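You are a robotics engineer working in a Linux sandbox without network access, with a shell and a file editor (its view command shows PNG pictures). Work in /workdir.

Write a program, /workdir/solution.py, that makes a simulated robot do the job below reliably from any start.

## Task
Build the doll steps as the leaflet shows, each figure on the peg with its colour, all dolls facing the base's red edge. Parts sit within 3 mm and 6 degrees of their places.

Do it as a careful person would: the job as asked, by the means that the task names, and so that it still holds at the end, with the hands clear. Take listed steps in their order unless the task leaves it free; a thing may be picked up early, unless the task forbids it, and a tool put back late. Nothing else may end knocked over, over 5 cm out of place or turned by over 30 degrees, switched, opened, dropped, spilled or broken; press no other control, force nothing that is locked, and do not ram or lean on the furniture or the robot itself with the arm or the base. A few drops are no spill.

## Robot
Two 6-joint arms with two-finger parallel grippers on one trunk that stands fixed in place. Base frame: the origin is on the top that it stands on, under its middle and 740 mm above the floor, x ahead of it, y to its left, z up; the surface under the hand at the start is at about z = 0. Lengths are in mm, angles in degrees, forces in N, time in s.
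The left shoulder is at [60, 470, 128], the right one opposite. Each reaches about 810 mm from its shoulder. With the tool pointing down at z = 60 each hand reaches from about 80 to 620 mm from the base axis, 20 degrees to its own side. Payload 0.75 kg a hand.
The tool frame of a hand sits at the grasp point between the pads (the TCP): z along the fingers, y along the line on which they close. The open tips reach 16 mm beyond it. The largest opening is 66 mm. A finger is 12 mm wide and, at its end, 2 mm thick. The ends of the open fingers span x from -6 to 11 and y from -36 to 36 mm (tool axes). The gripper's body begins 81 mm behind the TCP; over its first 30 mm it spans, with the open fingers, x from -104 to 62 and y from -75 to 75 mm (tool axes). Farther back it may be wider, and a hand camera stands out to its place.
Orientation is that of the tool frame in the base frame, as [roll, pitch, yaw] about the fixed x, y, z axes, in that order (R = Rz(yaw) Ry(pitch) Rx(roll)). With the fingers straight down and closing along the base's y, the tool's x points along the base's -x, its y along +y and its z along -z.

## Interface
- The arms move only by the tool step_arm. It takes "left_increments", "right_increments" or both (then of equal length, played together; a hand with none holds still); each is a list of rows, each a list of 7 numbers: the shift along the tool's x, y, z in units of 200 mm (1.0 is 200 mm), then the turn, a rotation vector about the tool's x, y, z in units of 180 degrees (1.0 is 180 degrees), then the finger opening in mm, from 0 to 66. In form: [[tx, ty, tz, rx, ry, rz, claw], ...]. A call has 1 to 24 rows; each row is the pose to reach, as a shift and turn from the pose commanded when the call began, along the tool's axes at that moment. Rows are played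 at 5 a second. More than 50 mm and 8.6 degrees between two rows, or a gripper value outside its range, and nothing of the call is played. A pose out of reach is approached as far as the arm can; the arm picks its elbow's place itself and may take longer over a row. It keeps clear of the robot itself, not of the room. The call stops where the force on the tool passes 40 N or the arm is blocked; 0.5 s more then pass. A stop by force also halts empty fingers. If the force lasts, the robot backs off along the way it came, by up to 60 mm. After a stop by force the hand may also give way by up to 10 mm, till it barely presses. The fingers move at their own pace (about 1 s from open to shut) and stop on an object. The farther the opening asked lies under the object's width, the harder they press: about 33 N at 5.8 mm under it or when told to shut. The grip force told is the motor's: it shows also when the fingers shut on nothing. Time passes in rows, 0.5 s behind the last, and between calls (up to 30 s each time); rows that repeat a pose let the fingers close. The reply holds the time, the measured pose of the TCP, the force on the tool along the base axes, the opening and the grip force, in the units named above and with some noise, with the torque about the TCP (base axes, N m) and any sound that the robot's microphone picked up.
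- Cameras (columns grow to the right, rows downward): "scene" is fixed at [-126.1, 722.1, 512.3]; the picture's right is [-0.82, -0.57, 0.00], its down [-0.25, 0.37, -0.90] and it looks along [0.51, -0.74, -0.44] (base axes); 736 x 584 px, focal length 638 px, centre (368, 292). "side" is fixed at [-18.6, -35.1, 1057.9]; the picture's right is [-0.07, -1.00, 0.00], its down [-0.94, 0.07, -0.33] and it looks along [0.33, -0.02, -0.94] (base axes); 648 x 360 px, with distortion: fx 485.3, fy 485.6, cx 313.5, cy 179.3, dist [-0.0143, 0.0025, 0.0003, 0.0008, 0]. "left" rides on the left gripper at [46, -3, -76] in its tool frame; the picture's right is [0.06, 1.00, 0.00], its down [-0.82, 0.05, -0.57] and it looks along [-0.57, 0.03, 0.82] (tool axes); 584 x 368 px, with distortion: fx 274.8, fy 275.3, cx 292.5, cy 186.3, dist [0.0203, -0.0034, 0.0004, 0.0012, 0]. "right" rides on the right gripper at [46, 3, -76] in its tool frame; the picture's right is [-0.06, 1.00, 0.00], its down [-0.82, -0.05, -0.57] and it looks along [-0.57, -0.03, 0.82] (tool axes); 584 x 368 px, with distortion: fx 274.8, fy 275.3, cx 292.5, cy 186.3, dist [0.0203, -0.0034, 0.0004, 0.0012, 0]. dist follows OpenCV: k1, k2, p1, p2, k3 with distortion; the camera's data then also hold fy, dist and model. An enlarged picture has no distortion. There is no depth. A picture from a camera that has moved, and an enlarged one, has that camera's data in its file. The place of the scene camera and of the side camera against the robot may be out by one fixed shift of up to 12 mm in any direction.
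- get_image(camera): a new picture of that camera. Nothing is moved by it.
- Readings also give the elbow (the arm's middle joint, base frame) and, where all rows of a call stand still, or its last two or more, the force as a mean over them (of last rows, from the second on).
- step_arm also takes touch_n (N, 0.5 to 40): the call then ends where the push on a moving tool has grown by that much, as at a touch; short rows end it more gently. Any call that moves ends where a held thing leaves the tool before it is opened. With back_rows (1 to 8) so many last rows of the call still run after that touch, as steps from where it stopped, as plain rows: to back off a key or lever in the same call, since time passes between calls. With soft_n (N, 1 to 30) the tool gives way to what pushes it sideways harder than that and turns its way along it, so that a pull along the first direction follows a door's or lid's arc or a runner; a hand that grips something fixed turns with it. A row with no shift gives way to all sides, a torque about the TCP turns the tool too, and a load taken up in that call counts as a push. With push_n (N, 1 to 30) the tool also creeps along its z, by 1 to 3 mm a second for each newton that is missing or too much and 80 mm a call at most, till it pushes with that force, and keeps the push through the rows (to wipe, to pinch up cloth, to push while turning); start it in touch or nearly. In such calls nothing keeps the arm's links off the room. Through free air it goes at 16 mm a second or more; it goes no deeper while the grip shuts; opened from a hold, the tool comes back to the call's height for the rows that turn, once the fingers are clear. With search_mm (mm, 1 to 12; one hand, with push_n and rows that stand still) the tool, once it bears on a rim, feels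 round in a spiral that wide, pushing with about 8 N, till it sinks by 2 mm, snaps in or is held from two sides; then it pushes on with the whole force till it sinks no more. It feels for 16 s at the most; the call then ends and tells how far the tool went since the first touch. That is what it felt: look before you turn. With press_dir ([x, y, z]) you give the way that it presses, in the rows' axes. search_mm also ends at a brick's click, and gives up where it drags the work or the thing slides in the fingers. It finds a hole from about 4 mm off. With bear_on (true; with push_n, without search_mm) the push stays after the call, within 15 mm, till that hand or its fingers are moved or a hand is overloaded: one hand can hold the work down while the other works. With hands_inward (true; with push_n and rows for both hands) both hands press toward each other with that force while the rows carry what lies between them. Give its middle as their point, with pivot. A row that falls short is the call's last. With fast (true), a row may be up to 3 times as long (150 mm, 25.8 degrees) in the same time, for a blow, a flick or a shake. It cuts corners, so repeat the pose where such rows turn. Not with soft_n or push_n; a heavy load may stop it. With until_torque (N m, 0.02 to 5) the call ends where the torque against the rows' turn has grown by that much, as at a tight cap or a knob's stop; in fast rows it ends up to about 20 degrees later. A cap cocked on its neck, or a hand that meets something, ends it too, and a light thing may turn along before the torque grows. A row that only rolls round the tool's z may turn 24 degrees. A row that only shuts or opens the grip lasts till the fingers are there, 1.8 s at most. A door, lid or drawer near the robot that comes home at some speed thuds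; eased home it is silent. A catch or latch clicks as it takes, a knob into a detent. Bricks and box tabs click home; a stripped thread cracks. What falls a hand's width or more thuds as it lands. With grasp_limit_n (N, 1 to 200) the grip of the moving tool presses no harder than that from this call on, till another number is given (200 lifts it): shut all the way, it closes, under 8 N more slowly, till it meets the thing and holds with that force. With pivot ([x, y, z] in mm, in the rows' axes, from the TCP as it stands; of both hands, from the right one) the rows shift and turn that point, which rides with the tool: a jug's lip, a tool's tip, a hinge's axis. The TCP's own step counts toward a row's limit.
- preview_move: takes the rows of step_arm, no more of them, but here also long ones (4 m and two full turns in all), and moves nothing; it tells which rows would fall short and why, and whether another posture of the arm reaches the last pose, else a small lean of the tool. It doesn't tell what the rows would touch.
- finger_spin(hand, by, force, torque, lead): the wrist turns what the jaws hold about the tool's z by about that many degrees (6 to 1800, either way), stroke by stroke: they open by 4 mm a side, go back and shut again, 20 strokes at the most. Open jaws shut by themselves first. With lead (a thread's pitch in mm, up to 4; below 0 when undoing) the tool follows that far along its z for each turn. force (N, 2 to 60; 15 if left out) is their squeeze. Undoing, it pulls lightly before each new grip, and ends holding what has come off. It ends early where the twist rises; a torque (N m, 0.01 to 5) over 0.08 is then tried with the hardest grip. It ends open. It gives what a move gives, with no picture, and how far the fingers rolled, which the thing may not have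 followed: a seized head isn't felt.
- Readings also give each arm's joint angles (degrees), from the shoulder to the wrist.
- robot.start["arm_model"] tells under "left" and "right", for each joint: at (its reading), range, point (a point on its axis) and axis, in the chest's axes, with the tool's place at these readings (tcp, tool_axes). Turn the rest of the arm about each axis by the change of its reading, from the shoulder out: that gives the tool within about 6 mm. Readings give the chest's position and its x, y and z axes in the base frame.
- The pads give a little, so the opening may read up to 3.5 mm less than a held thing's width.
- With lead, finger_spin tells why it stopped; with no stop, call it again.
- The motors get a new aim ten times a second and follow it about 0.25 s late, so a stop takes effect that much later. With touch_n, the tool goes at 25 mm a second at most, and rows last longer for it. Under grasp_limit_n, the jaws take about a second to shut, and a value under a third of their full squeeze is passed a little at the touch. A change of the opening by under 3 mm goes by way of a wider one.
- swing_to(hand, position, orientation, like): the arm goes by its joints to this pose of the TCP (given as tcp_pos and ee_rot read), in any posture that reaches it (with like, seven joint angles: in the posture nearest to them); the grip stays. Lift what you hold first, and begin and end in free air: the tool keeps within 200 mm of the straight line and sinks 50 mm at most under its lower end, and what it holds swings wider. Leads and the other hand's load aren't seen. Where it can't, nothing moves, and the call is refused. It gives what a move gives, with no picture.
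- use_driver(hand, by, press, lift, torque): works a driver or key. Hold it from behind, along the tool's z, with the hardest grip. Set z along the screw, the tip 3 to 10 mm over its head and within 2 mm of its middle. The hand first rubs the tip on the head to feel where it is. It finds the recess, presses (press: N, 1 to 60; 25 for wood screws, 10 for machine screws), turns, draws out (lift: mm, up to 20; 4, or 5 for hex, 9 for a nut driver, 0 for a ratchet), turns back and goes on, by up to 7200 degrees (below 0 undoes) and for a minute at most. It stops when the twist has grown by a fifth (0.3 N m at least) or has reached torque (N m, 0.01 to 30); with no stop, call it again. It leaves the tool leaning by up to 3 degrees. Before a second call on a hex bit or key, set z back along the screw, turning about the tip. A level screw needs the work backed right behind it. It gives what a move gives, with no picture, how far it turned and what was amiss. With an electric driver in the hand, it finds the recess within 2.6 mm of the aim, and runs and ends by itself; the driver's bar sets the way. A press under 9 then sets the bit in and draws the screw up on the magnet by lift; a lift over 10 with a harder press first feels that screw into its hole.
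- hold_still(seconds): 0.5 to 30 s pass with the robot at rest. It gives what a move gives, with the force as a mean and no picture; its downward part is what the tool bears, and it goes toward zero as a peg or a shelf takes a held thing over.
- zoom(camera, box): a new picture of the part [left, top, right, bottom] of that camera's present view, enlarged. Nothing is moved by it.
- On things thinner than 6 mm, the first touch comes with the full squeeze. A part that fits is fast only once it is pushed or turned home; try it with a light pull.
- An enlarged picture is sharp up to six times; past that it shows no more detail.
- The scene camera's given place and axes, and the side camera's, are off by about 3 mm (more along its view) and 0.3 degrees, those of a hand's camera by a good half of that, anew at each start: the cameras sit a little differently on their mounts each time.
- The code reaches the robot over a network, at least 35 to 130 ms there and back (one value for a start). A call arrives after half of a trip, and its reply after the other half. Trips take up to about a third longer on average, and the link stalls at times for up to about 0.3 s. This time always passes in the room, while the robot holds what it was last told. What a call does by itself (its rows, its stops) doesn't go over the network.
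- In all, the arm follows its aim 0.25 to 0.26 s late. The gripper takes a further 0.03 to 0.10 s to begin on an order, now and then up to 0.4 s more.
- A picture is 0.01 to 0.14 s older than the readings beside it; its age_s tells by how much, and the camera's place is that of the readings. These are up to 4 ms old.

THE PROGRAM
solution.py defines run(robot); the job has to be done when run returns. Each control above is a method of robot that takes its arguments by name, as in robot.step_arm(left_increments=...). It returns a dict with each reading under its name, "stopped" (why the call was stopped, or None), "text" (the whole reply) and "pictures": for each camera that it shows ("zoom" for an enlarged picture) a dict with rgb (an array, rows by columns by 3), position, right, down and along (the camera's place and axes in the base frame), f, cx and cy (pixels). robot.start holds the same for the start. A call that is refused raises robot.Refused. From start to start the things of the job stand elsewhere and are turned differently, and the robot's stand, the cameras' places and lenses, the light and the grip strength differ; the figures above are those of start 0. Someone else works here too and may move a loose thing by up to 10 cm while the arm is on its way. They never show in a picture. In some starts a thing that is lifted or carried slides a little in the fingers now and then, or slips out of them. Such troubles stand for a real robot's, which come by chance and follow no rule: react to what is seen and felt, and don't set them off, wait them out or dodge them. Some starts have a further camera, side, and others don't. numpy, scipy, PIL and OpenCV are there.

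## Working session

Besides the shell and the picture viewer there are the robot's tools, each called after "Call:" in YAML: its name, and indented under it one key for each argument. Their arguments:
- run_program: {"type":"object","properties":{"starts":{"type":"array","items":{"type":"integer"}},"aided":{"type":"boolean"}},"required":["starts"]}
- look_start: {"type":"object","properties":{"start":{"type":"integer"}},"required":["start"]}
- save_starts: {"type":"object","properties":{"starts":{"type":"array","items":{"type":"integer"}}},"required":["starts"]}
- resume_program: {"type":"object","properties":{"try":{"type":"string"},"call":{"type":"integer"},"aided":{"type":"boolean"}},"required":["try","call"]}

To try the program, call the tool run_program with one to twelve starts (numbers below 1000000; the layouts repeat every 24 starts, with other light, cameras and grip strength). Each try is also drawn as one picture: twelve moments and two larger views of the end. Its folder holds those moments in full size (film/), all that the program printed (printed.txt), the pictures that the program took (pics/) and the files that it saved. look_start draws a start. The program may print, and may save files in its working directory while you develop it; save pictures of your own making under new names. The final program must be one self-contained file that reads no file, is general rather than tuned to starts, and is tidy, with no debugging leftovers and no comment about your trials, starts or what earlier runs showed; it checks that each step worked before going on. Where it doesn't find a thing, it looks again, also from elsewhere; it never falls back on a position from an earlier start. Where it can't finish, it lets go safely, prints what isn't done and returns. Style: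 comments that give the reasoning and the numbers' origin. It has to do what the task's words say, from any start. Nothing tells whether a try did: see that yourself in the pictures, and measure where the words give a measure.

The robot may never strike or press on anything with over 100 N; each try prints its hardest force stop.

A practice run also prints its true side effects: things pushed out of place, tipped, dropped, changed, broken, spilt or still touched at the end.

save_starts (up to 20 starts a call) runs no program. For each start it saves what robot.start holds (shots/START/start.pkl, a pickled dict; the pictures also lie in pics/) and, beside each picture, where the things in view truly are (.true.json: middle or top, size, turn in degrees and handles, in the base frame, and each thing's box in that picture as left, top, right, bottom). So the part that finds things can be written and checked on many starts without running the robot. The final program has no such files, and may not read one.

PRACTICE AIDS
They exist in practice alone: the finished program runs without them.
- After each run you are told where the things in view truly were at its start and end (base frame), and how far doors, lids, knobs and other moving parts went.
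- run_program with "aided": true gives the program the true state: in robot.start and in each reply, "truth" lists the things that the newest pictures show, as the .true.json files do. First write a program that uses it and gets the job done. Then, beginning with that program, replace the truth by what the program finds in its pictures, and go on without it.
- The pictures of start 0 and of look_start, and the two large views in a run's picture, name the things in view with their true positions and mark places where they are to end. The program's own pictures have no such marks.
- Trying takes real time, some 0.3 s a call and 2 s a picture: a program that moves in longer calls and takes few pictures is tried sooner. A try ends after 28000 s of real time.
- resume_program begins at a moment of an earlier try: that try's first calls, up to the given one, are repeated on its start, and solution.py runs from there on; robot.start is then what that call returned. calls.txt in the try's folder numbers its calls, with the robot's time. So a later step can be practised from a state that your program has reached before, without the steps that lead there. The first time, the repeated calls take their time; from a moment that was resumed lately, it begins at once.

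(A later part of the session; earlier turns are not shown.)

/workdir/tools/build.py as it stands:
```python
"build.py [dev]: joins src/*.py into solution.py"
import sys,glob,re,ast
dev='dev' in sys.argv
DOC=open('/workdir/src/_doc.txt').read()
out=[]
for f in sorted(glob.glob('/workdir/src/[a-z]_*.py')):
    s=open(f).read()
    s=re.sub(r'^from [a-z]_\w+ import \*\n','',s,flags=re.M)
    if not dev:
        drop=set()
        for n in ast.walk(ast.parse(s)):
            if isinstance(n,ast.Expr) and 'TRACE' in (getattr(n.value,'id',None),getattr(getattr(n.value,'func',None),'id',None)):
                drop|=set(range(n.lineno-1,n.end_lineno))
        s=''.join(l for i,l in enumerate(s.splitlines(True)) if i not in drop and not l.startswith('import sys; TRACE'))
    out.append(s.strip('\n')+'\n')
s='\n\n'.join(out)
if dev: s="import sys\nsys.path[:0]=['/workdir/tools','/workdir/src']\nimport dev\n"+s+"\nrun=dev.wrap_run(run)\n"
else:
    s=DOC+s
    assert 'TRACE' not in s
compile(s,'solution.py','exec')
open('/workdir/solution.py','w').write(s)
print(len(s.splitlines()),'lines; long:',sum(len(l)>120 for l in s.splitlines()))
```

```bash
cd /workdir; cat src/_doc.txt src/f_eyes.py src/f_find.py
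```

```text
"""Builds the doll steps with two soft arms and their hand cameras.

The order is the leaflet's: the base, the two sides, the green, yellow and red treads, the arch, and then the
figures from the top step down, each on the peg of its colour and with its face toward the base's red edge.

The joints read several degrees off, and the parts fit to half a millimetre. So the program keeps a model of
the kit and the room, fits that model's edges to each picture, and learns the arms' errors from the same fits.
A part is looked at before it is gripped, after it is lifted, from both hands while it goes into its joint, and
once more when it has been let go. Whatever is not where it should be is sought anew, and the step is repeated.

Sizes come from enlarged pictures of the kit, the hand and the room, and from robot.start["arm_model"].
Clearances and tolerances follow from the parts' play and from what a fit resolves, about 0.3 mm.
"""
from e_parts import *
from c_arm import *

WHOLE = (0, 0, 584, 368)
# Corners of a finger and of its carriage, 1 mm too large; y counts from the pad.
FINGER_HULLS = ([(11, -0.8, 17), (-5, -0.8, 17), (-15, -0.8, -55), (22, -0.8, -66), (11, 3.5, 17), (31, 22, -48)],
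                [(31.5, 6, -47.5), (31.5, 36, -47.5), (22, 6, -66), (22, 50, -66)])
# Three stretches of a fingertip's outline as the hand's camera sees it: its back, its end and its pad.
FINGERTIP = np.vstack([np.linspace(a, b, 10) for a, b in (
    ((8.7, 2.4, 14.7), (12.8, 7.9, -2.7)), ((7.4, 0, 16), (-0.6, 0, 16)), ((-1.7, 0, 14.6), (-6.2, 0, -11.2)))])


def camera_pose(picture):
    u, _, v = np.linalg.svd(np.array([picture["right"], picture["down"], picture["along"]]).T)
    return pose(u @ v, picture["position"])


class Eyes:
    """The two hand cameras, and what their pictures have told about the arms' errors.

    The readings are up to 6 degrees off, but mostly by fixed amounts per joint. A Kalman
    filter learns these, with the tray's place, from every picture that shows the tray.
    """

    def __init__(self, robot, arms, tray):
        self.robot, self.arms, self.tray = robot, arms, tray
        self.mount = {a: inv(a.reading) @ camera_pose(robot.start["pictures"][a.name]) for a in arms}
        self.gain = {a: np.ones(3, np.float32) for a in arms}
        self.state = np.zeros(51)
        self.doubt = np.diag(np.r_[ARM_SPREAD, ARM_SPREAD, 30, 30, 4 * DEG] ** 2)

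    def seat_camera(self, arm, views):
        """Finds the camera's true place on the hand, up to 3 mm from the given one, by the open fingertips.

        The fingers are what stays dark in all views.
        """
        outline = FINGERTIP + [0, arm.width / 2, 0]
        outline = np.vstack([outline, outline * [1, -1, 1]])

        def pixels(offset):
            return views[0].project(apply(inv(shift(*offset) @ self.mount[arm]), outline))

        light = np.max([view.rgb for view in views], (0, 3)).clip(0, 150).astype(np.uint8)
        given = np.rint(pixels(np.zeros(3))).astype(int)
        (left, top), (right, bottom) = given.min(0) - 25, given.max(0) + 25
        lit = light > cv2.threshold(light[top:bottom, left:right], 0, 255, cv2.THRESH_OTSU)[0]
        distance = gaussian_filter(distance_transform_edt(lit) - distance_transform_edt(~lit), 1)
        found = least_squares(lambda offset: map_coordinates(distance, pixels(offset).T[::-1], order=1), np.zeros(3),
                              loss="soft_l1", bounds=(-5, 5))
        TRACE("camera", arm.name, found.x, float(np.median(abs(found.fun))))
        # With a dark thing behind a finger in every view the outline doesn't fit; then the given place stays.
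        if np.median(abs(found.fun)) < 1:
            self.mount[arm] = shift(*found.x) @ self.mount[arm]
            for view in views:
                view.mount = self.mount[arm]

    def snap(self, arm, around=None):
        """A picture of the whole view or of the part round some points; zoom undoes the lens."""
        box = np.array(WHOLE, float)
        if around is not None:
            X = apply(inv(arm.hand.T @ self.mount[arm]), around)
            pixels = np.clip(278 * X[:, :2] / np.maximum(X[:, 2:], 1) + box[2:] / 2, 0, box[2:])
            # Pictures are sharp up to six times; more than four adds little but lag to the fit.
            half = box[2:] / 2 * np.clip(max(np.ptp(pixels, axis=0) / box[2:]), 0.25, 1)
            middle = np.clip((pixels.min(0) + pixels.max(0)) / 2, half, box[2:] - half)
            box = np.clip(np.r_[middle - half, middle + half], 0, np.tile(box[2:], 2))
        return self.view(arm, self.robot.zoom(camera=arm.name, box=box.tolist())["pictures"]["zoom"], arm.width)

    def view(self, arm, picture, width, mind_other=True):
        view = View(picture, arm.hand, small(arm.errors[6:12]) @ self.mount[arm])
        view.arm, view.q = arm, arm.q
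        view.brighten(self.gain[arm])
        # The hand's own fingers and their carriages, and the other arm, hide things.
        for k, corners in product((-1, 1), FINGER_HULLS):
            view.hide(apply(inv(view.mount), [(x, k * (width / 2 + y), z) for x, y, z in corners]))
        other = self.arms[arm is self.arms[0]]
        balls = other.balls(other.q, other.width)
        mask = view.free.astype(np.uint8)
        for X, radius in zip(apply(inv(view.camera), balls[:, :3]), balls[:, 3] + 3):
            if mind_other and X[2] > radius and np.linalg.norm(X[:2]) < 1.5 * X[2] + 2 * radius:
                cv2.circle(mask, np.rint(view.project(X)).astype(int).tolist(),
                           int(view.f * radius * np.linalg.norm(X) / X[2] ** 2), 0, -1)
        view.free = mask > 0
        return view

    def predict(self, view, state):
        """For that state, the hand's pose that puts the camera right against the tray."""
        errors = state[:24] if view.arm is self.arms[0] else state[24:48]
        camera = view.arm.true(view.q, errors) @ small(errors[6:12]) @ self.mount[view.arm]
        moved = flat(*(state[48:50] - self.state[48:50]), 0, state[50] - self.state[50])
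        return self.tray.T @ inv(moved) @ inv(self.tray.T) @ camera @ inv(view.mount)

    def prior(self, view):
        """The hand's expected pose, how it depends on the state, and its covariance."""
        tool = self.predict(view, self.state)
        J = np.zeros((6, 51))
        first = 24 * self.arms.index(view.arm)
        for i in [*range(first, first + 24), 48, 49, 50]:
            J[:, i] = six(inv(tool) @ self.predict(view, self.state + 1e-5 * np.eye(51)[i])) / 1e-5
        # What the model leaves unexplained is about 1 mm and a quarter degree.
        doubt = J @ self.doubt @ J.T
        return tool, J, doubt + np.diag(spread(1.0, 0.25) ** 2 + 0.01 * np.diag(doubt))

    def learn(self, view, covariance):
        """Takes the fitted pose of the view's hand, with its covariance, into the filter."""
        tool, J, doubt = self.prior(view)
        gain = self.doubt @ J.T @ np.linalg.inv(doubt)
        step = gain @ six(inv(tool) @ view.hand.T)
        self.doubt = self.doubt + gain @ (covariance - doubt) @ gain.T
        self.state = self.state + step
        self.arms[0].errors, self.arms[1].errors = self.state[:24], self.state[24:48]
        before, self.tray.local = self.tray.T, self.tray.T @ flat(step[48], step[49], 0, step[50])
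        view.hand.local = self.tray.T @ inv(before) @ view.hand.T

    def locate(self, views, free, tracked, scene, learn=True):
        """fit() with the hands free as well. Poses that the pictures don't bear out stay as they were."""
        hands = {v.hand: v for v in views}
        roots = {hand: np.linalg.cholesky(self.prior(v)[2]) for hand, v in hands.items()}
        before, tries = {b: b.local for b in [*hands, *free]}, []
        # In a new posture an arm can be a centimetre out, more than the filter expects, and the model
        # may then lock on to a neighbouring edge. So a poor match is sought again, three times as widely.
        for widen in (1, 3):
            result = fit(views, {**{hand: widen * root for hand, root in roots.items()}, **free}, tracked, scene)
            tries.append((result.found - 0.03 * widen, result, {b: b.local for b in before}))
            for body, local in before.items():
                body.local = local
            if result.found > 0.75:
                break
        _, result, after = max(tries, key=lambda t: t[0])
        TRACE("widened", tries[0][1].found, result.found)
        for body, local in after.items():
            parts = [b for b in tracked if b.rides_on(body) or body in hands]
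            if sum(result.seen[b] * (result.support[b] - 0.35) for b in parts) >= 3:
                body.local = local
        if learn and len(hands) == 1 and result.found > 0.5 and result.shows(self.tray, 0.4, 30):
            self.learn(views[0], result.covariance[:6, :6])
        for arm in self.arms:
            if arm.hand in hands:
                arm.rest = inv(arm.true(arm.q, arm.errors)) @ arm.hand.T
            else:
                arm.hand.local = arm.tool(arm.q)
        return result
from f_eyes import *


# --------------------------------------------------------------------------------------
# Finding a part anew. Each pixel gives the odds that it shows a certain paint rather than
# what is known to lie behind it; a pose is as good as the odds summed over the part's skin.
# --------------------------------------------------------------------------------------
def colour_code(rgb):
    """One of 32 x 32 x 32 cells, on a root scale so that dark colours are told apart too."""
    k = (np.sqrt(np.clip(rgb, 0, 255)) * 2).astype(int)
    return (k[..., 0] * 32 + k[..., 1]) * 32 + k[..., 2]


def colour_shares(codes):
    counts = np.bincount(codes, minlength=32 ** 3).astype(np.float32).reshape(32, 32, 32)
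    return gaussian_filter(counts, 0.6).ravel() / (len(codes) + 1)


@cache
def paint_table(gain):
    """For each paint, the log share of each colour cell under light of all strengths, for a camera's gain."""
    rng, n, table = np.random.default_rng(0), 40000, []
    for colour in COLOURS:
        light = np.exp(rng.normal(-0.45, 0.32, (n, 1)) + rng.normal(0, 0.025, (n, 3)))
        # The wooden table throws warm light on things, and gloss adds white.
        light *= np.exp(rng.exponential(0.08, (n, 1)) * [1, 0.1, -1.2])
        rgb = np.hypot(colour, rng.lognormal(3.3, 0.8, (n, 1))) * light
        table.append(colour_shares(colour_code(np.minimum(rgb, 253 * np.array(gain)))))
    table[HEAD] = 0.6 * table[HEAD] + 0.4 * table[SKIN]
    table[LEAF] = 0.3 * (table[GREEN] + table[GREY] + table[BROWN]) + 0.1 * table[BLACK]
    return np.log(np.array(table) + 1e-6)


class Evidence:
    """A view, held against the scene that is known to be in it.

    The colours to expect of a wide surface are counted in the view itself, which allows for shadows
    and clutter. Where the part sought could fill much of the surface, the known paints serve.
    """

    def __init__(self, view, scene, fills=False):
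        self.view, self.camera, self.table = view, view.camera, paint_table(tuple(view.gain))
        width, height = view.size
        grid = np.stack(np.meshgrid(np.arange(1.5, width + 2, 4), np.arange(1.5, height + 2, 4)), -1)
        depth, label, _ = cast(scene, self.camera[:3, 3], view.rays(grid.reshape(-1, 2)) @ self.camera[:3, :3].T)

        def enlarged(cells):
            return np.kron(cells.reshape(grid.shape[:2]), np.ones((4, 4), cells.dtype))[:height, :width]

        self.depth, self.code, label = enlarged(np.minimum(depth, 1e4)), colour_code(view.rgb), enlarged(label)
        expected = np.full(self.code.shape, 2e-5)
        for paint in np.unique(label[view.free]):
            region = label == paint
            wide = not fills and paint in (NOTHING, WOOD, FELT, WHITE, BLACK) and np.sum(region & view.free) > 5000
            shares = colour_shares(self.code[region & view.free]) if wide else np.exp(self.table[paint])
            # The scene is a few pixels out, so near a border either side's colours are expected.
            region = cv2.dilate(region.astype(np.uint8), np.ones((7, 7))) > 0
            expected[region] = np.maximum(expected[region], shares[self.code[region]])
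        self.expected = np.log(expected)

    def odds(self, paint, row, column):
        return np.clip(self.table[paint, self.code[row, column]] - self.expected[row, column], -2, 3)

    def score(self, shape, R, p, count=150):
        """For many poses: the odds summed over the skin that shows, and the share of it that does."""
        points, paint, normal = (a[:count] for a in shape.skin)
        turn = (self.camera[:3, :3].T @ R).transpose(0, 2, 1)
        X = points @ turn + apply(inv(self.camera), p)[:, None]
        far = np.linalg.norm(X, axis=2)
        pixels = self.view.project(X)
        column, row = np.rint(np.clip(pixels, 0, self.view.size - 1)).astype(int).transpose(2, 0, 1)
        shows = self.view.usable(pixels) & (far < self.depth[row, column] + 10)
        # A point counts by the area that it takes up in the picture, and not at all near the outline.
        shows = shows * np.maximum(-1.7 * np.sum(normal @ turn * X, 2) / far - 0.3, 0)
        return np.mean(shows * self.odds(paint, row, column), 1), shows.mean(1)

    def explain(self, body):
        """Takes a found part's pixels out of the evidence for others."""
        points = apply(inv(self.camera) @ body.T, body.shape.points)
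        if points[:, 2].min() > 10:
            self.view = copy(self.view)
            self.view.hide(points)

    def hints(self, paint):
        """A row for each pixel that speaks for the paint: its weight, the eye, its ray, and how far that goes."""
        row, column = 2 * np.array(np.nonzero(self.view.free[::2, ::2] & (self.depth[::2, ::2] < 900)))
        weight = self.odds(paint, row, column) - 0.8
        rays = self.view.rays(np.c_[column, row]) @ self.camera[:3, :3].T
        return np.c_[weight ** 2, 0 * rays + self.camera[:3, 3], rays, self.depth[row, column]][weight > 0]


class Ground:
    """The height of the scene on a 3 mm grid over the work area."""
    FIRST, LAST = np.array([10.0, -895]), np.array([700.0, 620])

    def __init__(self, scene):
        x, y = np.meshgrid(*(np.arange(a, b + 3, 3) for a, b in zip(self.FIRST, self.LAST)), indexing="ij")
        eye = np.array([0, 0, 1e6])
        rays = unit(np.c_[x.ravel(), y.ravel(), 0 * x.ravel()] - eye)
        far, paint, _ = cast(scene, eye, rays)
        heights = np.clip(eye[2] + far * rays[:, 2], 0, 400).reshape(x.shape)
        # A figure sinks over a peg.
        self.heights = np.where(paint.reshape(x.shape) == PEG, minimum_filter(heights, 5), heights)

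    def under(self, xy):
        at = np.rint((np.clip(xy, self.FIRST, self.LAST) - self.FIRST) / 3).astype(int)
        return self.heights[at[..., 0], at[..., 1]]

    def rest(self, shape, R, xy):
        """Where the shape's origin is when, so turned, it rests with its centre over xy."""
        points = shape.balls[:, :3] - shape.centre
        points = points[::len(points) // 150 + 1] @ R.transpose(0, 2, 1)
        # Drawn in a little, so that a part does not seem to rest on what is merely beside it.
        z = np.max(self.under(xy[:, None] + 0.7 * points[..., :2]) - points[..., 2], 1)
        return np.c_[xy, z] - R @ shape.centre


def best_poses(shape, rests, evidence, ground, near=None, count=12):
    """So many distinct poses that the evidence favours, the best first, with their scores.

    rests lists the ways it may lie, as turns about its x and y and how far these may vary.
    near, a point and a distance, limits the search.
    """
    rng = np.random.default_rng(0)
    points, paints, _ = shape.skin
    rests, guesses = np.array(rests, float) * DEG, []

    def turns(x):
        return Rotation.from_euler("ZXY", x[:, 2:5]).as_matrix()

    def judge(x):
        R = turns(x)
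        p = ground.rest(shape, R, x[:, :2])
        score, shown = np.sum([e.score(shape, R, p) for e in evidence], 0)
        allowed = np.all((x[:, :2] > ground.FIRST) & (x[:, :2] < ground.LAST), 1) & (p[:, 2] < 175)
        if near is not None:
            allowed &= np.linalg.norm(x[:, :2] - near[0][:2], axis=1) < near[1]
        # A pose that fits well should beat one that fits loosely in more views.
        return np.where(allowed, score / np.sqrt(shown + 0.2), -10), p

    # First guesses put a random point of the skin on the ray of a pixel that has its paint.
    for paint in np.flatnonzero(np.bincount(paints) > 0.04 * len(paints)):
        hints, n = np.vstack([e.hints(paint) for e in evidence]), 500
        if len(hints):
            _, eye, ray, far = np.hsplit(rng.choice(hints, n, p=hints[:, 0] / hints[:, 0].sum()), (1, 4, 7))
            x = np.c_[np.zeros((n, 2)), rng.uniform(0, 2 * np.pi, n), rests[rng.integers(len(rests), size=n)]]
            R = turns(x)
            point = (R @ points[rng.choice(np.flatnonzero(paints == paint), n), :, None])[..., 0]
            # It lies before what the ray would hit; how far before follows from the ground beneath it.
            height = (eye + ray * far)[:, 2] + rng.uniform(5, 120, n)
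            for _ in range(3):
                hit = eye + ray * ((height - eye[:, 2]) / np.minimum(ray[:, 2], -0.05))[:, None]
                x[:, :2] = (hit - point + R @ shape.centre)[:, :2]
                height = (ground.rest(shape, R, x[:, :2]) + point)[:, 2]
            guesses.append(x)
    if not guesses:
        return [(np.eye(4), 0.0)]
    x = np.vstack(guesses)
    # The best of each way of lying then climb on their own, in ever smaller random steps.
    score = judge(x)[0]
    x = np.vstack([x[np.argsort(-np.where(np.all(x[:, 3:] == r, 1), score, -20))[:36 // len(rests)]] for r in rests])
    for size, keep in zip((1, 1, 0.7, 0.5, 0.35, 0.25, 0.15, 0.1, 0.06), (36, 24, 16, 12, 8, 6, 4, 3, 1)):
        steps = size * np.c_[np.tile([0.16 * shape.radius] * 2 + [0.25], (len(x), 1)), x[:, 5:], 0 * x[:, 5:]]
        trial = x + steps * rng.normal(size=(min(400 // len(x), 30), len(x), 7))
        trial[0] = x
        score = judge(trial.reshape(-1, 7))[0].reshape(-1, len(x))
        x = trial[score.argmax(0), np.arange(len(x))][np.argsort(-score.max(0))]
        # One whose points lie within a tenth of the part's size of a better one's adds nothing.
        marks = points[:12] @ turns(x).transpose(0, 2, 1) + judge(x)[1][:, None]
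        twins = np.linalg.norm(marks[:, None] - marks, axis=3).mean(2) < 0.2 * shape.radius
        x = x[~np.tril(twins, -1).any(1)][:max(keep, count)]
    return [(pose(R, p), score) for R, score, p in zip(turns(x), *judge(x))]


def facing(doll, view, scene):
    """The turn about its axis that lays the doll's model face on the one in the view, and its doubt.

    The head is unrolled into a map of azimuth and height, on which the turn is a shift.
    """
    azimuth, z = np.meshgrid(np.arange(360) * DEG, np.arange(44.6, 56, 0.3))
    ring = np.sqrt(HEAD_RADIUS ** 2 - (z - HEAD_Z) ** 2)
    out = np.stack([ring * np.sin(azimuth), -ring * np.cos(azimuth), z - HEAD_Z], -1)
    points, eye = apply(doll.T @ shift(0, 0, HEAD_Z), out), view.camera[:3, 3]
    pixels, rays = view.project(apply(inv(view.camera), points)), unit(points - eye)
    free = cast(scene, eye, rays.reshape(-1, 3))[0].reshape(z.shape) > np.linalg.norm(points - eye, axis=2) - 2
    square_on = -np.sum(out @ doll.T[:3, :3].T * rays, 2) / HEAD_RADIUS
    weight = np.clip(3 * square_on - 0.8, 0, 1) * free * view.usable(pixels)
    r, g, b = view.sample(pixels).transpose(2, 0, 1)

    def match(seen, model):
        return np.fft.irfft(np.sum(np.fft.rfft(seen * weight) * np.fft.rfft(model).conj(), 0))

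    # Even in shade, skin is yellower than hair by 35 grey levels; low down, the hair mirrors the dress.
    warm = np.clip((r + g - 2 * b - 36) / 10, -1, 1) * (z > 48)
    score = match(warm, abs(wrap(azimuth)) < HAIRLINE) / np.sum(z[:, 0] > 48)
    # Only the back of the head in view leaves a wide range of turns equally good.
    mean = np.average(np.exp(1j * azimuth[0]), weights=np.exp((score - score.max()) / 2))
    turn, doubt = np.angle(mean), np.sqrt(2 - 2 * min(abs(mean), 1))
    # The eyes, the bindi and the mouth are darker than the skin round them, and sharper marks.
    spots = sum(np.clip(3 * (size - np.hypot(ring * wrap(azimuth - a * DEG), z - h)) + 0.5, 0, 1)
                for a, h, size in SPOTS)
    light = np.log(g + 10)
    around = [gaussian_filter(x, (5, 10), mode=("nearest", "wrap")) for x in (light * weight, weight)]
    score = match(around[0] / (around[1] + 1e-6) - light, spots) / spots.sum()
    score = np.where(abs(wrap(azimuth[0] - turn)) < 10 * DEG + doubt, score, 0)
    TRACE("facing", doll.name, turn / DEG, doubt / DEG, float(score.max()))
    if score.max() > 0.15:
        return np.angle(np.sum(np.maximum(score - 0.7 * score.max(), 0) * np.exp(1j * azimuth[0]))), 1.5 * DEG
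    return turn, max(doubt, 3 * DEG)
```

```bash
cd /workdir && python3 tools/build.py && wc -l solution.py && diff solution.py /tmp/clean_031.py && echo same; ls src; wc -l src/*
```

```text
2556 lines; long: 0
2556 solution.py
same
__pycache__
_doc.txt
a_math.py
b_shape.py
c_arm.py
d_sight.py
e_parts.py
f_eyes.py
f_find.py
g_bench.py
i_hands.py
j_search.py
k_plan.py
l_job.py
      0 src/__pycache__
     13 src/_doc.txt
    100 src/a_math.py
    198 src/b_shape.py
    222 src/c_arm.py
    229 src/d_sight.py
    118 src/e_parts.py
    142 src/f_eyes.py
    209 src/f_find.py
    255 src/g_bench.py
    243 src/i_hands.py
    240 src/j_search.py
    285 src/k_plan.py
    342 src/l_job.py
   2596 totalwc: src/__pycache__: Is a directory
```

```bash
cd /workdir && cat src/_doc.txt src/a_math.py src/d_sight.py
```

```text
"""Builds the doll steps with two soft arms and their hand cameras.

The order is the leaflet's: the base, the two sides, the green, yellow and red treads, the arch, and then the
figures from the top step down, each on the peg of its colour and with its face toward the base's red edge.

The joints read several degrees off, and the parts fit to half a millimetre. So the program keeps a model of
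the kit and the room, fits that model's edges to each picture, and learns the arms' errors from the same fits.
A part is looked at before it is gripped, after it is lifted, from both hands while it goes into its joint, and
once more when it has been let go. Whatever is not where it should be is sought anew, and the step is repeated.

Sizes come from enlarged pictures of the kit, the hand and the room, and from robot.start["arm_model"].
Clearances and tolerances follow from the parts' play and from what a fit resolves, about 0.3 mm.
"""
from collections import namedtuple
from contextlib import suppress
from copy import copy
from functools import cache, cached_property, partial
from itertools import product

import cv2
import numpy as np
from scipy.linalg import block_diag
from scipy.ndimage import (distance_transform_edt, gaussian_filter, gaussian_filter1d, map_coordinates,
                           minimum_filter)
from scipy.optimize import least_squares
from scipy.spatial.distance import cdist
from scipy.spatial.transform import Rotation

cv2.setNumThreads(1)
import sys; TRACE = lambda *a: sys.modules["dev"].trace(*a) if "dev" in sys.modules else None

# --------------------------------------------------------------------------------------
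# Poses: 4 x 4 matrices, lengths in mm, angles in radians (DEG converts).
# --------------------------------------------------------------------------------------
DEG = np.pi / 180


def rot_x(a):
    c, s = np.cos(a), np.sin(a)
    return np.array([[1.0, 0, 0], [0, c, -s], [0, s, c]])


def rot_y(a):
    c, s = np.cos(a), np.sin(a)
    return np.array([[c, 0, s], [0, 1.0, 0], [-s, 0, c]])


def rot_z(a):
    c, s = np.cos(a), np.sin(a)
    return np.array([[c, -s, 0], [s, c, 0], [0, 0, 1.0]])


def pose(R=None, p=(0, 0, 0)):
    T = np.eye(4)
    if R is not None:
        T[:3, :3] = R
    T[:3, 3] = p
    return T


def shift(x=0.0, y=0.0, z=0.0):
    return pose(None, (x, y, z))


def flat(x, y, z, yaw):
    """The pose of something that stands level."""
    return pose(rot_z(yaw), (x, y, z))


def inv(T):
    return pose(T[:3, :3].T, -T[:3, :3].T @ T[:3, 3])


def apply(T, points):
    return np.asarray(points, float) @ T[:3, :3].T + T[:3, 3]


def small(x):
    """Six numbers (shift, rotation vector) as a pose."""
    return pose(cv2.Rodrigues(np.array(x[3:6], float))[0], x[:3])


def six(T):
    """The inverse of small()."""
    return np.r_[T[:3, 3], Rotation.from_matrix(T[:3, :3]).as_rotvec()]


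def between(A, B, share):
    """The pose at that share of the straight way from A to B."""
    return A @ small(six(inv(A) @ B) * share)


def gap(A, B):
    """How far two poses lie apart, as (mm, degrees)."""
    x = six(inv(A) @ B)
    return np.linalg.norm(x[:3]), np.linalg.norm(x[3:]) / DEG


def yaw_of(T):
    return np.arctan2(T[1, 0] - T[0, 1], T[0, 0] + T[1, 1])


def wrap(a):
    return (a + np.pi) % (2 * np.pi) - np.pi


def unit(v):
    return v / (np.linalg.norm(v, axis=-1, keepdims=True) + 1e-12)


def spread(mm, degrees):
    """Six standard deviations, for shifts along and turns about x, y and z."""
    return np.r_[np.broadcast_to(mm, 3), np.broadcast_to(degrees, 3) * DEG].astype(float)
from b_shape import *


class View:
    """One picture. mount is the camera's pose on the hand, a Body, that carries it."""

    def __init__(self, picture, hand, mount):
        self.rgb = np.asarray(picture["rgb"], np.float32)
        self.f, self.c = picture["f"], np.array([picture["cx"], picture["cy"]]) - 0.5
        self.size = np.array(self.rgb.shape[1::-1])
        self.hand, self.mount = hand, mount
        self.free, self.gain = np.ones(self.rgb.shape[:2], bool), np.ones(3)

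    def brighten(self, gain):
        self.rgb, self.gain = self.rgb * gain, self.gain * gain

    @property
    def camera(self):
        return self.hand.T @ self.mount

    def hide(self, points):
        """Leaves the outline of these points (camera frame) out of every search."""
        outline = np.clip(self.project(points), -5000, 5000)
        mask = self.free.astype(np.uint8)
        cv2.fillConvexPoly(mask, cv2.convexHull(np.rint(outline).astype(np.int32)), 0)
        self.free = mask > 0

    def project(self, X):
        """Points in the camera's frame to pixels."""
        return self.f * X[..., :2] / np.maximum(X[..., 2:], 1e-6) + self.c

    def rays(self, pixels):
        xy = (pixels - self.c) / self.f
        return unit(np.concatenate([xy, np.ones_like(xy[..., :1])], -1))

    def usable(self, pixels):
        at = np.rint(np.clip(pixels, 0, self.size - 1)).astype(int)
        return np.all((pixels > 1) & (pixels < self.size - 2), -1) & self.free[at[..., 1], at[..., 0]]

    def sample(self, pixels):
        return cv2.remap(self.rgb, pixels.astype(np.float32), None, cv2.INTER_LINEAR,
                         borderMode=cv2.BORDER_REPLICATE)


def chroma(rgb):
    """Colour without brightness: red against green, and yellow against blue."""
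    r, g, b = rgb[..., 0], rgb[..., 1], rgb[..., 2]
    return np.stack([r - g, (r + g - 2 * b) / 1.732], -1) / (np.maximum(np.maximum(r, g), b) + 20)[..., None]


COLOURS = np.zeros((20, 3)) + 128
COLOURS[WOOD:] = [(180, 122, 85), (232, 182, 116), (150, 150, 150), (180, 40, 33), (42, 108, 58), (245, 192, 28),
                  (210, 92, 20), (225, 218, 215), (236, 106, 166), (43, 72, 172), (100, 50, 148), (50, 43, 41),
                  (188, 202, 226), (230, 180, 140), (150, 95, 55), (200, 155, 90), *[(50, 43, 41)] * 3]
TINT = chroma(COLOURS)


def likeness(view, rgb, paint, floor, width):
    """From floor to 1, whether a colour can be that paint. Gloss pales a paint but keeps its hue."""
    # A channel at the top of the camera's range may truly be as bright as the paint would have it.
    clipped = rgb > 245 * view.gain
    light = np.where(clipped, 10, rgb / COLOURS[paint]).min(1, keepdims=True)
    seen, tint = chroma(np.maximum(rgb, clipped * light * COLOURS[paint])), TINT[paint]
    strength = np.clip(np.sum(seen * tint, -1) / (np.sum(tint * tint, -1) + 1e-9), 0.6, 1.2)
    miss = np.sum((seen - strength[..., None] * tint) ** 2, -1)
    return np.where((paint == NOTHING) | (paint >= HEAD), 0.8, floor + (1 - floor) * np.exp(-miss / (2 * width ** 2)))


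def visible_edges(view, body, scene, spacing):
    """The body's edge points that should show in the view, about spacing pixels apart.

    Gives the points (body frame), their pixels, the edge's normal in the picture, and the
    paints behind and ahead along that normal.
    """
    camera = view.camera
    to_camera = inv(camera) @ body.T
    points, along = body.shape.edges(inv(to_camera)[:3, 3])
    X = apply(to_camera, points)
    pixels = view.project(X)
    run = view.project(X + 0.1 * along @ to_camera[:3, :3].T) - pixels
    # The golden ratio thins the points evenly, however long an edge looks.
    keep = (np.arange(len(X)) * 0.618034 % 1 < np.linalg.norm(run, axis=1) * 10 / spacing)
    low, high = body.shape.vague
    keep &= (X[:, 2] > 15) & view.usable(pixels) & ((points[:, 2] <= low) | (points[:, 2] >= high))
    points, pixels, depth = points[keep], pixels[keep], np.linalg.norm(X[keep], axis=1)
    normal = unit(run[keep][:, ::-1] * [1, -1])
    # Four rays across the edge: it has to be in front, part two different surfaces, and
    # have no other edge within two pixels that would blur into it.
    across = pixels + np.array([-1.4, -0.3, 0.3, 1.4])[:, None, None] * normal
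    t, paint, face = cast(scene, camera[:3, 3], view.rays(across.reshape(-1, 2)) @ camera[:3, :3].T)
    t, paint, face = np.minimum(t, 1e4).reshape(4, -1), paint.reshape(4, -1), face.reshape(4, -1, 3)

    def alike(a, b, step):
        smooth = (np.sum(face[a] * face[b], 1) > 0.75) & (abs(t[a] - t[b]) < step * depth / view.f)
        return (paint[a] == paint[b]) & (smooth | (paint[a] == NOTHING))

    good = abs(np.minimum(t[1], t[2]) - depth) < 0.5 + 4 * depth / view.f
    good &= ~alike(1, 2, 8) & alike(0, 1, 20) & alike(2, 3, 20)
    return points[good], pixels[good], normal[good], paint[1, good], paint[2, good]


def edge_peaks(view, shape, pixels, normal, behind, ahead, reach):
    """For each edge point, the weight of a real edge at each half pixel along its normal."""
    offsets = np.arange(-2 * reach - 12, 2 * reach + 13) / 2
    line = pixels[:, None] + offsets[:, None] * normal[:, None]
    sideways = (normal[:, ::-1] * [1, -1])[:, None]
    # The mean of five parallel lines quiets the grain of the felt and of the camera.
    rgb = sum(view.sample(line + k * sideways) for k in (-2.4, -1.2, 0, 1.2, 2.4)) / 5
    change = np.linalg.norm(rgb[:, 12:-8] - rgb[:, 8:-12], axis=2)
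    top = (change[:, 1:-1] > change[:, :-2]) & (change[:, 1:-1] >= change[:, 2:])
    i, j = np.nonzero(top & view.usable(line[:, 11:-11]))
    j = j + 1
    low, mid, high = change[i, j - 1], change[i, j], change[i, j + 1]
    where = j + 0.5 * (low - high) / (low - 2 * mid + high)

    def beside(steps):
        return rgb[i, np.clip(j + 10 + steps, 0, len(offsets) - 1)]

    contrast = mid / (np.linalg.norm(beside(-4) + beside(4), axis=1) / 2 + 40)
    weight = contrast ** 3 / (contrast ** 3 + 0.15 ** 3)
    # At its very outline a glossy thing mirrors the room, so its paint may show only farther in.
    # The round figures also take on the colours of what they stand on.
    leeway = (0.1, 0.13) if shape.boxes else (0.25, 0.2)
    for sign, paint in ((-1, behind[i]), (1, ahead[i])):
        near, far = (likeness(view, beside(steps * sign), paint, *leeway) for steps in (4, 12))
        weight *= np.maximum(near, 0.8 * far)
    # Where a line crosses many edges, finding one of them says little.
    weight /= np.maximum(np.bincount(i, weight, len(pixels)) / (1 + reach / 15), 1)[i]
    table = np.zeros((2,) + change.shape)
    table[0, i, j], table[1, i, j] = weight, weight * (where / 2 - reach - 1)
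    return table


def best_match(table, J, start, sigma, tries, rng):
    """The change of the unknowns (in units of their spread) that lays the edges on the peaks.

    J gives each edge point's shift in pixels per unit. From several random guesses, each
    point is drawn to the peaks near it, with "near" narrowing from round to round.
    """
    count, width = table.shape[1:]
    rows, reach = np.arange(count), (width - 1) / 4
    x = np.vstack([np.zeros(len(start)), rng.normal(size=(tries - 1, len(start))) - start])
    outer = (J[:, :, None] * J[:, None, :]).reshape(count, -1)
    for blur in sigma:
        mass, moment = gaussian_filter1d(table, 2 * blur, axis=2, mode="constant") * (5 * blur)
        # Neighbouring points share their errors (light, blur), so each counts for less.
        trust = 1 / (4 * blur * blur)
        for _ in range(3):
            moved = x @ J.T
            at = np.clip(np.rint(2 * (moved + reach)).astype(int), 0, width - 1)
            near = mass[rows, at] * (abs(moved) < reach + 1)
            weight = trust * near / (near + 0.15)
            target = moment[rows, at] / (mass[rows, at] + 1e-9)
            H = (weight @ outer).reshape(-1, len(start), len(start)) + np.eye(len(start))
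            x = np.linalg.solve(H, ((weight * target) @ J - start)[..., None])[..., 0]
        score = np.log1p(near / 0.15).sum(1) - np.sum((x + start) ** 2, 1)
        order = np.argsort(-score)[:max(6, len(x) // 2)]
        x, H, near = x[order], H[order], near[order]
    return x[0], H[0], near[0]


class Fit:
    """How well the pictures bore the model out: for each body, seen is the number of its edge
    points that should show and support the share of them found."""

    def __init__(self, tracked, owner, near, state, root, covariance):
        self.seen = {b: int(np.sum(owner == k)) for k, b in enumerate(tracked)}
        self.support = {b: np.sum(near[owner == k] > 0.15) / max(self.seen[b], 1) for k, b in enumerate(tracked)}
        self.found = np.sum(near > 0.15) / (len(near) + 10)
        self.score = np.log1p(near / 0.15).sum() - state @ state
        self.covariance = root @ covariance @ root.T

    def shows(self, body, share, points=20):
        return self.seen.get(body, 0) >= points and self.support[body] >= share


def fit(views, free, tracked, scene):
    """Moves the free bodies, and all that rides on them, till the tracked ones' edges match.

    free gives each body's doubt(); the hands that carry the cameras may be among them.
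    The scene holds whatever can hide an edge.
    """
    rng = np.random.default_rng(0)
    start = [b.local for b in free]
    root = block_diag(*free.values())
    root = root[:, root.any(0)]
    state = np.zeros(root.shape[1])
    for stage in range(4):
        found, rows, owner = [], [], []
        for view in views:
            camera = view.camera
            for k, body in enumerate(tracked):
                if not in_sight(view, body):
                    continue
                points, pixels, normal, *paints = visible_edges(view, body, scene, 6 if stage else 9)
                if not len(points):
                    continue
                X = apply(inv(camera) @ body.T, points)
                pull = np.c_[normal, -np.sum(normal * X[:, :2], 1) / X[:, 2]] * view.f / X[:, 2:]
                J = np.zeros((len(X), len(root)))
                for n, node in enumerate(free):
                    sign = body.rides_on(node) - view.hand.rides_on(node)
                    if sign:
                        to_node = inv(node.T) @ camera
                        g = pull @ to_node[:3, :3].T
                        J[:, 6 * n:6 * n + 6] = sign * np.c_[g, np.cross(apply(to_node, X), g)]
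                found.append((view, body.shape, pixels, normal, *paints))
                rows.append(J @ root)
                owner += [k] * len(X)
        near, H = np.zeros(0), np.eye(len(state))
        if not found:
            break
        J = np.vstack(rows)
        doubt = np.percentile(np.linalg.norm(J, axis=1), 85)
        reach = int(np.clip(2.5 * doubt, 5, 70)) if stage == 0 else (int(np.clip(doubt, 5, 9)), 4, 3)[stage - 1]
        table = np.concatenate([edge_peaks(*f, reach) for f in found], 1)
        blurs = [b for b in (12, 7, 4, 2.4, 1.4, 0.8) if b <= max(reach / 3, 0.8)]
        step, H, near = best_match(table, J, state, blurs, (48, 1, 1, 1)[stage], rng)
        state += step
        for body, local, change in zip(free, start, (root @ state).reshape(-1, 6)):
            body.local = local @ small(change)
    return Fit(tracked, np.array(owner, int), near, state, root, np.linalg.inv(H))


def in_sight(view, body):
    X = apply(inv(view.camera) @ body.T, body.shape.centre)
    margin = body.shape.radius * 1.6
    return np.all((X[:2] > -view.c / view.f * X[2] - margin)
                  & (X[:2] < (view.size - view.c) / view.f * X[2] + margin))
```

```bash
cd /workdir && cat src/l_job.py
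```

```text
from k_plan import *


class Job(Planner):
    """The leaflet's steps, each checked, and what to do when one fails."""

    def __init__(self, robot):
        super().__init__(robot)
        self.robot, self.pending = robot, set()
        # For each part in the leaflet's order: what carries it, and its place on that.
        self.places = {side: (self.base, shift(x, 0, GROOVE_FLOOR)) for side, x in zip(self.sides, (-SIDE_X, SIDE_X))}
        for tread, y, top in zip(self.treads, STEP_YS, STEP_TOPS):
            self.places[tread] = (self.base, shift(0, y, top))
        self.places[self.arch] = (self.treads[-1], shift(0, ARCH_Y, TREAD_TOP))
        for tread in self.treads[::-1]:
            for paint, x in reversed(TREADS[tread.name][1].items()):
                self.places[self.figures[paint]] = (tread, shift(x, PEG_Y, TREAD_TOP))

    def seat(self, part):
        carrier, place = self.places[part]
        # A tread goes by the pegs of the two sides, which have some play in their grooves.
        return (between(*(s.T for s in self.sides), 0.5) if part.kind == "tread" else carrier.T) @ place

    def check(self, part):
        """Notes and tells whether the part, as last measured, is home: to 3 mm and 3.5 degrees."""
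        off = inv(self.seat(part)) @ part.T
        marks = JOINTS[part.kind].marks
        turned = part.kind != "pot" and abs(yaw_of(off)) + max(part.yaw_doubt - 2 * DEG, 0) > 3.5 * DEG
        TRACE("check", part.name, six(off) / spread(1, 1), part.yaw_doubt / DEG)
        part.seated = np.linalg.norm(apply(off, marks) - marks, axis=1).max() < 3 and off[2, 2] > 0.997 and not turned
        if part.seated:
            part.put(part.T, self.places[part][0])
        return part.seated

    def mount(self, arm, seat, carrier):
        """Puts the held part into a joint, lets go, and measures where it has come to rest."""
        part = arm.held
        self.insert(arm, seat)
        self.release(arm, carrier)
        part.put(seat() @ flat(0, 0, 0, yaw_of(inv(seat()) @ part.T) * part.figure), carrier)
        self.confirm([self.eyes.snap(a) for a in self.arms], part, part.doubt(part.T, 2, 0 if part.figure else 2))
        if part.kind == "doll":
            part.yaw_doubt += 2 * DEG
            self.read_face(arm, part)

    def rack(self, part):
        return self.tray.T @ shift(*RACKS[part.name])

    def can_put(self, arm, T):
        return self.fits(arm, arm.held, T @ arm.grasp.T, arm.grasp.opening) > 0.3

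    def put_aside(self, arm):
        """Takes the held part to its rack or a stopover, as the hand really holds it, or else back."""
        part = arm.held
        for T in [*(sum(self.stopovers(part), []) if part.figure else [self.rack(part)]), part.taken_from]:
            if T is part.taken_from or self.can_put(arm, T):
                try:
                    TRACE("aside", part.name, T[:3, 3], yaw_of(T) / DEG, T[2, 2])
                    # The sides' and the arch's racks are as tight as their joints.
                    if T is not part.taken_from and part.kind in ("side", "arch"):
                        return self.mount(arm, partial(self.rack, part), self.tray)
                    return self.set_down(arm, T)
                except NoWay:
                    if arm.held is None:
                        raise
        raise NoWay(f"there is no place to put the {part.name} down")

    def hand_over(self, giver):
        """Passes a large part to the other hand in mid-air, which is how a fallen one is righted."""
        part, taker = giver.held, self.other(giver)
        for grasp in self.takeovers(giver, self.seat(part)):
            T = self.meeting(giver, grasp)
            TRACE("meeting", part.name, giver.name, six(grasp.T) / spread(1, 1), None if T is None else six(T) / spread(1, 1))
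            if T is not None:
                with suppress(NoWay):
                    self.make_room(giver, T)
                    self.travel(giver, T)
                    self.pick(taker, part, grasp)
                    self.release(giver, taker.hand)
                if taker.held:
                    return taker
        raise NoWay(f"the {part.name} can't be handed over")

    def take(self, part, seat):
        """Picks the part up by the best plan that the arm can travel to; tells which arm has it."""
        near = self.neighbours(part, 85)
        # If figures hem the part in, they are moved first; if they are stuck too, they may be brushed.
        for ignore in ((), near):
            failed = []
            for arm, grasp in self.plans(part, seat, ignore):
                # Six grasps are tried at the most, and none that is much like one that failed.
                T = part.T @ flat(0, 0, 0, grasp.spin) @ grasp.T
                if any(max(gap(T, other)) < 10 for other in failed):
                    continue
                part.spin(grasp.spin)
                TRACE("take", part.name, arm.name, six(grasp.T) / spread(1, 1), grasp.cost)
                try:
                    part.taken_from = part.T
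                    self.pick(arm, part, grasp, LIFT)
                    self.lift(arm)
                    return arm
                except NoWay:
                    TRACE("noway", __import__("sys").exc_info()[1])
                    if arm.held:
                        return arm
                    part.spin(-grasp.spin)
                    failed.append(T)
                if len(failed) == 6:
                    break
            for figure in near:
                if not ignore and figure not in self.pending and self.options(part, [figure]):
                    self.persist(figure, self.move_aside)
                    return None
        raise NoWay(f"no hand reaches the {part.name}")

    def examine(self, part):
        """Before a figure is taken, its pose has to be known well enough to choose the grasp."""
        if part.figure and not part.upright:
            self.seek(part)
        if part.figure and (part.yaw_doubt > 12 * DEG or not part.upright):
            self.inspect(part)

    def move_aside(self, figure):
        self.examine(figure)
        arm = self.take(figure, None)
        if arm:
            self.put_aside(arm)
        return arm is not None

    def clear(self, figure):
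        """Tells whether the figure is out of the way; if not, it is carried toward the right arm."""
        if not self.in_the_way(figure.middle[None])[0]:
            return True
        self.move_aside(figure)
        return False

    def clear_figures(self):
        """The nearest first, as they may bar the way to the others; then those that could not be had."""
        figures = sorted(self.figures.values(), key=lambda f: np.linalg.norm(f.middle - self.right.shoulder))
        for figure in [f for f in figures if not self.persist(f, self.clear)]:
            if figure in self.things and self.options(figure):
                self.persist(figure, self.clear)

    def rake(self, side, figure):
        """Takes a side out of its groove, pushes the figure along with it, and puts it back."""
        arm = self.assemble(side) and self.take(side, self.seat(side))
        if not arm:
            return False
        with suppress(NoWay):
            start, push = self.sweep(arm, figure)
            TRACE("sweep", figure.name, figure.middle, start[:3, 3], yaw_of(start) / DEG, push)
            self.travel(arm, shift(0, 0, 70) @ start @ inv(side.local))
            self.confirm([self.eyes.snap(arm)], side)
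            hold, T = side.local, start @ inv(side.local)
            self.line(arm, shift(0, 0, 66) @ T, within=1.5)
            # Had it caught on the foot's housing by now, the side would have turned in the fingers.
            self.line(arm, shift(0, 0, 45) @ T, step=5)
            self.confirm([self.eyes.snap(arm)], side)
            TRACE("turned", gap(hold, side.local))
            if gap(hold, side.local)[1] < 4:
                self.line(arm, T, shift(*push) @ T, step=5)
                figure.put(shift(*push) @ figure.T, self.tray)
                T = shift(*0.9 * push) @ T
                self.line(arm, T, step=8)
            self.line(arm, shift(0, 0, 70) @ T, step=8)
        self.mount(arm, partial(self.seat, side), self.base)
        return self.check(side)

    def rake_figures(self):
        """The robot keeps its hand off its own foot, so a figure that is still there is pushed out with a side."""
        for figure in list(self.figures.values()) * 3:
            # Nothing gets behind a figure that is on the foot itself.
            beside = guard_shape().distance(figure.middle[None])[0] > 0
            if figure in self.things and beside and self.by_the_foot(figure.middle):
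                for other in self.neighbours(figure, 160):
                    self.persist(other, self.move_aside)
                self.persist(self.sides[1], partial(self.rake, figure=figure), patience=1)
                self.persist(self.sides[1], self.assemble)
                figure.astray = True
                self.persist(figure, self.clear)

    def set_base(self, base):
        """One stroke of sliding the base over the felt, if it is not at its site yet."""
        def level():
            return flat(*base.T[:2, 3], TRAY_TOP, yaw_of(base.T))

        self.inspect(base)
        TRACE("base", base.T[:3, 3], yaw_of(base.T) / DEG)
        base.seated = np.all(np.less(gap(base.T, self.site()), (10, 6)))
        if base.seated:
            return True
        arm, grasp, path = self.base_stroke()
        TRACE("stroke", arm.name, len(path), len(self.base_path()), six(grasp.T) / spread(1, 1))
        self.park(self.other(arm))
        self.pick(arm, base, grasp)
        for k in range(1, len(path), 4):
            self.line(arm, *(T @ inv(base.local) for T in path[k:k + 4]), step=20)
            self.confirm([self.eyes.snap(arm)], base)
        # The wrist and the pads give under the felt's drag, so the hand aims past the end by what is missing.
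        goal = path[-1] @ inv(base.local)
        for _ in range(2):
            goal = path[-1] @ inv(level()) @ goal
            TRACE("short", gap(level(), path[-1]))
            if np.all(np.less(gap(level(), path[-1]), (5, 2.5))) or self.reach(arm, [goal], 15, [base]) < 0:
                break
            self.line(arm, goal, step=10)
            self.confirm([self.eyes.snap(arm)], base)
        self.release(arm, self.tray)
        base.put(level(), self.tray)
        return False

    def assemble(self, part):
        """One carry of a part toward its place, if it is not there yet."""
        self.examine(part)
        if self.check(part):
            return True
        arm = self.take(part, self.seat(part))
        if arm is None:
            return False
        if part.kind == "pot":
            part.spin(np.arctan2(*-inv(part.local)[:2, 1][::-1]))
        for _ in range(0 if part.figure else 3):
            # An upright part that this hand can't seat is better taken anew from its rack than handed over.
            rackable = part.upright and self.can_put(arm, self.rack(part))
            if not (rackable or self.can_seat(arm, part, arm.grasp, self.seat(part))):
                arm = self.hand_over(arm)
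        if part.yaw_doubt < 4 * DEG and self.can_seat(arm, part, arm.grasp, self.seat(part)):
            self.mount(arm, partial(self.seat, part), self.places[part][0])
            return self.check(part)
        self.put_aside(arm)
        return False

    def let_go(self, arm):
        """Frees a hand after a mishap. What it still holds is put aside, or else lowered where it is."""
        part = arm.held
        if part and abs(arm.width - arm.held_width) < 5 and part is not self.base:
            with suppress(NoWay):
                self.line(arm, shift(0, 0, 20) @ arm.hand.T, step=6)
            try:
                return self.put_aside(arm)
            except Trouble as trouble:
                print(f"While putting it aside: {trouble}.")
        if arm.held:
            self.things.remove(part)
            R = rot_z(yaw_of(part.T)) if part.upright else part.T[:3, :3]
            rest = pose(R, self.ground().rest(part.shape, R[None], part.middle[None, :2])[0])
            self.things.append(part)
            if abs(arm.width - arm.held_width) < 5 and rest[2, 3] < part.T[2, 3]:
                with suppress(Trouble):
                    self.line(arm, rest @ arm.grasp.T, step=5)
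            part.put(rest, self.tray)
            arm.held = None
        arm.play([arm.aim], max(arm.grip, arm.width + 12))
        if self.room_for(arm.balls(arm.q, arm.width)).min() < 25:
            with suppress(NoWay):
                self.line(arm, arm.hand.T @ shift(0, 0, -20), arm.hand.T @ BACK, step=10)

    def recover(self, part):
        """Looks for a part after a mishap, first where it should be."""
        if part in self.things:
            with suppress(Trouble):
                return self.inspect(part)
        self.seek(part)
        self.inspect(part)

    def persist(self, part, step, patience=6):
        """Repeats step(part) till it reports success, with a fresh look after each of so many mishaps."""
        self.pending.add(part)
        mishaps, blocked, done = 0, 0, False
        for _ in range(14):
            try:
                if part.astray or part not in self.things:
                    self.recover(part)
                part.astray = False
                done = step(part)
            except Trouble as trouble:
                print(f"Trying again, as {trouble}.")
                TRACE("TROUBLE", part.name, trouble)
                reply = self.robot.hold_still(seconds=1)
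                for arm in sorted(self.arms, key=lambda a: a.held is not None):
                    arm.take(reply)
                    with suppress(Trouble):
                        self.let_go(arm)
                # What was twice out of reach or out of sight will be so a third time.
                blocked += isinstance(trouble, NoWay) or part not in self.things
                part.astray, mishaps = True, mishaps + 1
            if done or mishaps == patience or blocked == 2:
                break
        self.pending.remove(part)
        return done

    def review(self, part):
        self.inspect(part)
        return self.check(part) or self.assemble(part)

    def review_steps(self):
        """Measures the treads and the arch once more, from afar and with room for them to have moved."""
        parts, front = [p for p in (*self.treads, self.arch) if p.seated], yaw_of(self.base.T) + np.pi / 2
        points = np.vstack([p.corners(-3) for p in parts])
        arm, _ = self.look(points, (300, 360), lambda heading: abs(wrap(heading - front)), self.places)
        result = self.measure([self.eyes.snap(arm)], {p: p.doubt(p.T, 2, 1.5) for p in parts})
        for part in parts:
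            part.seated = self.check(part) and (result.seen[part] < 20 or result.support[part] > 0.3)
        # A tread can't be taken off again under all that it carries, but the arch can.
        if not self.arch.seated:
            self.arch.astray = True
            self.persist(self.arch, self.assemble)

    def build(self):
        for arm in self.arms:
            arm.sync()
        self.take_stock()
        self.clear_figures()
        if not (self.persist(self.base, self.set_base) and all(self.persist(s, self.assemble) for s in self.sides)):
            return
        # With the sides out of their rack, the figures that stood behind them can be reached.
        self.clear_figures()
        self.rake_figures()
        for part in self.places:
            # Figures stand each for itself; all else carries what follows.
            if not self.persist(part, self.assemble) and part.kind in ("side", "tread"):
                return
        # A later move may have brushed something, or a figure may have fallen on it.
        for figure in self.figures.values():
            self.persist(figure, self.review)
        self.review_steps()


def run(robot):
    job = Job(robot)
    TRACE("job", job)
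    try:
        job.build()
    except Trouble as trouble:
        print(f"Giving up, as {trouble}.")
    for arm in job.arms:
        with suppress(Trouble):
            if arm.held:
                job.let_go(arm)
            job.park(arm)
    missing = [part.name for part in job.places if not part.seated]
    print("Not in place: " + ", ".join(missing) + "." if missing else "The doll steps are built.")
```

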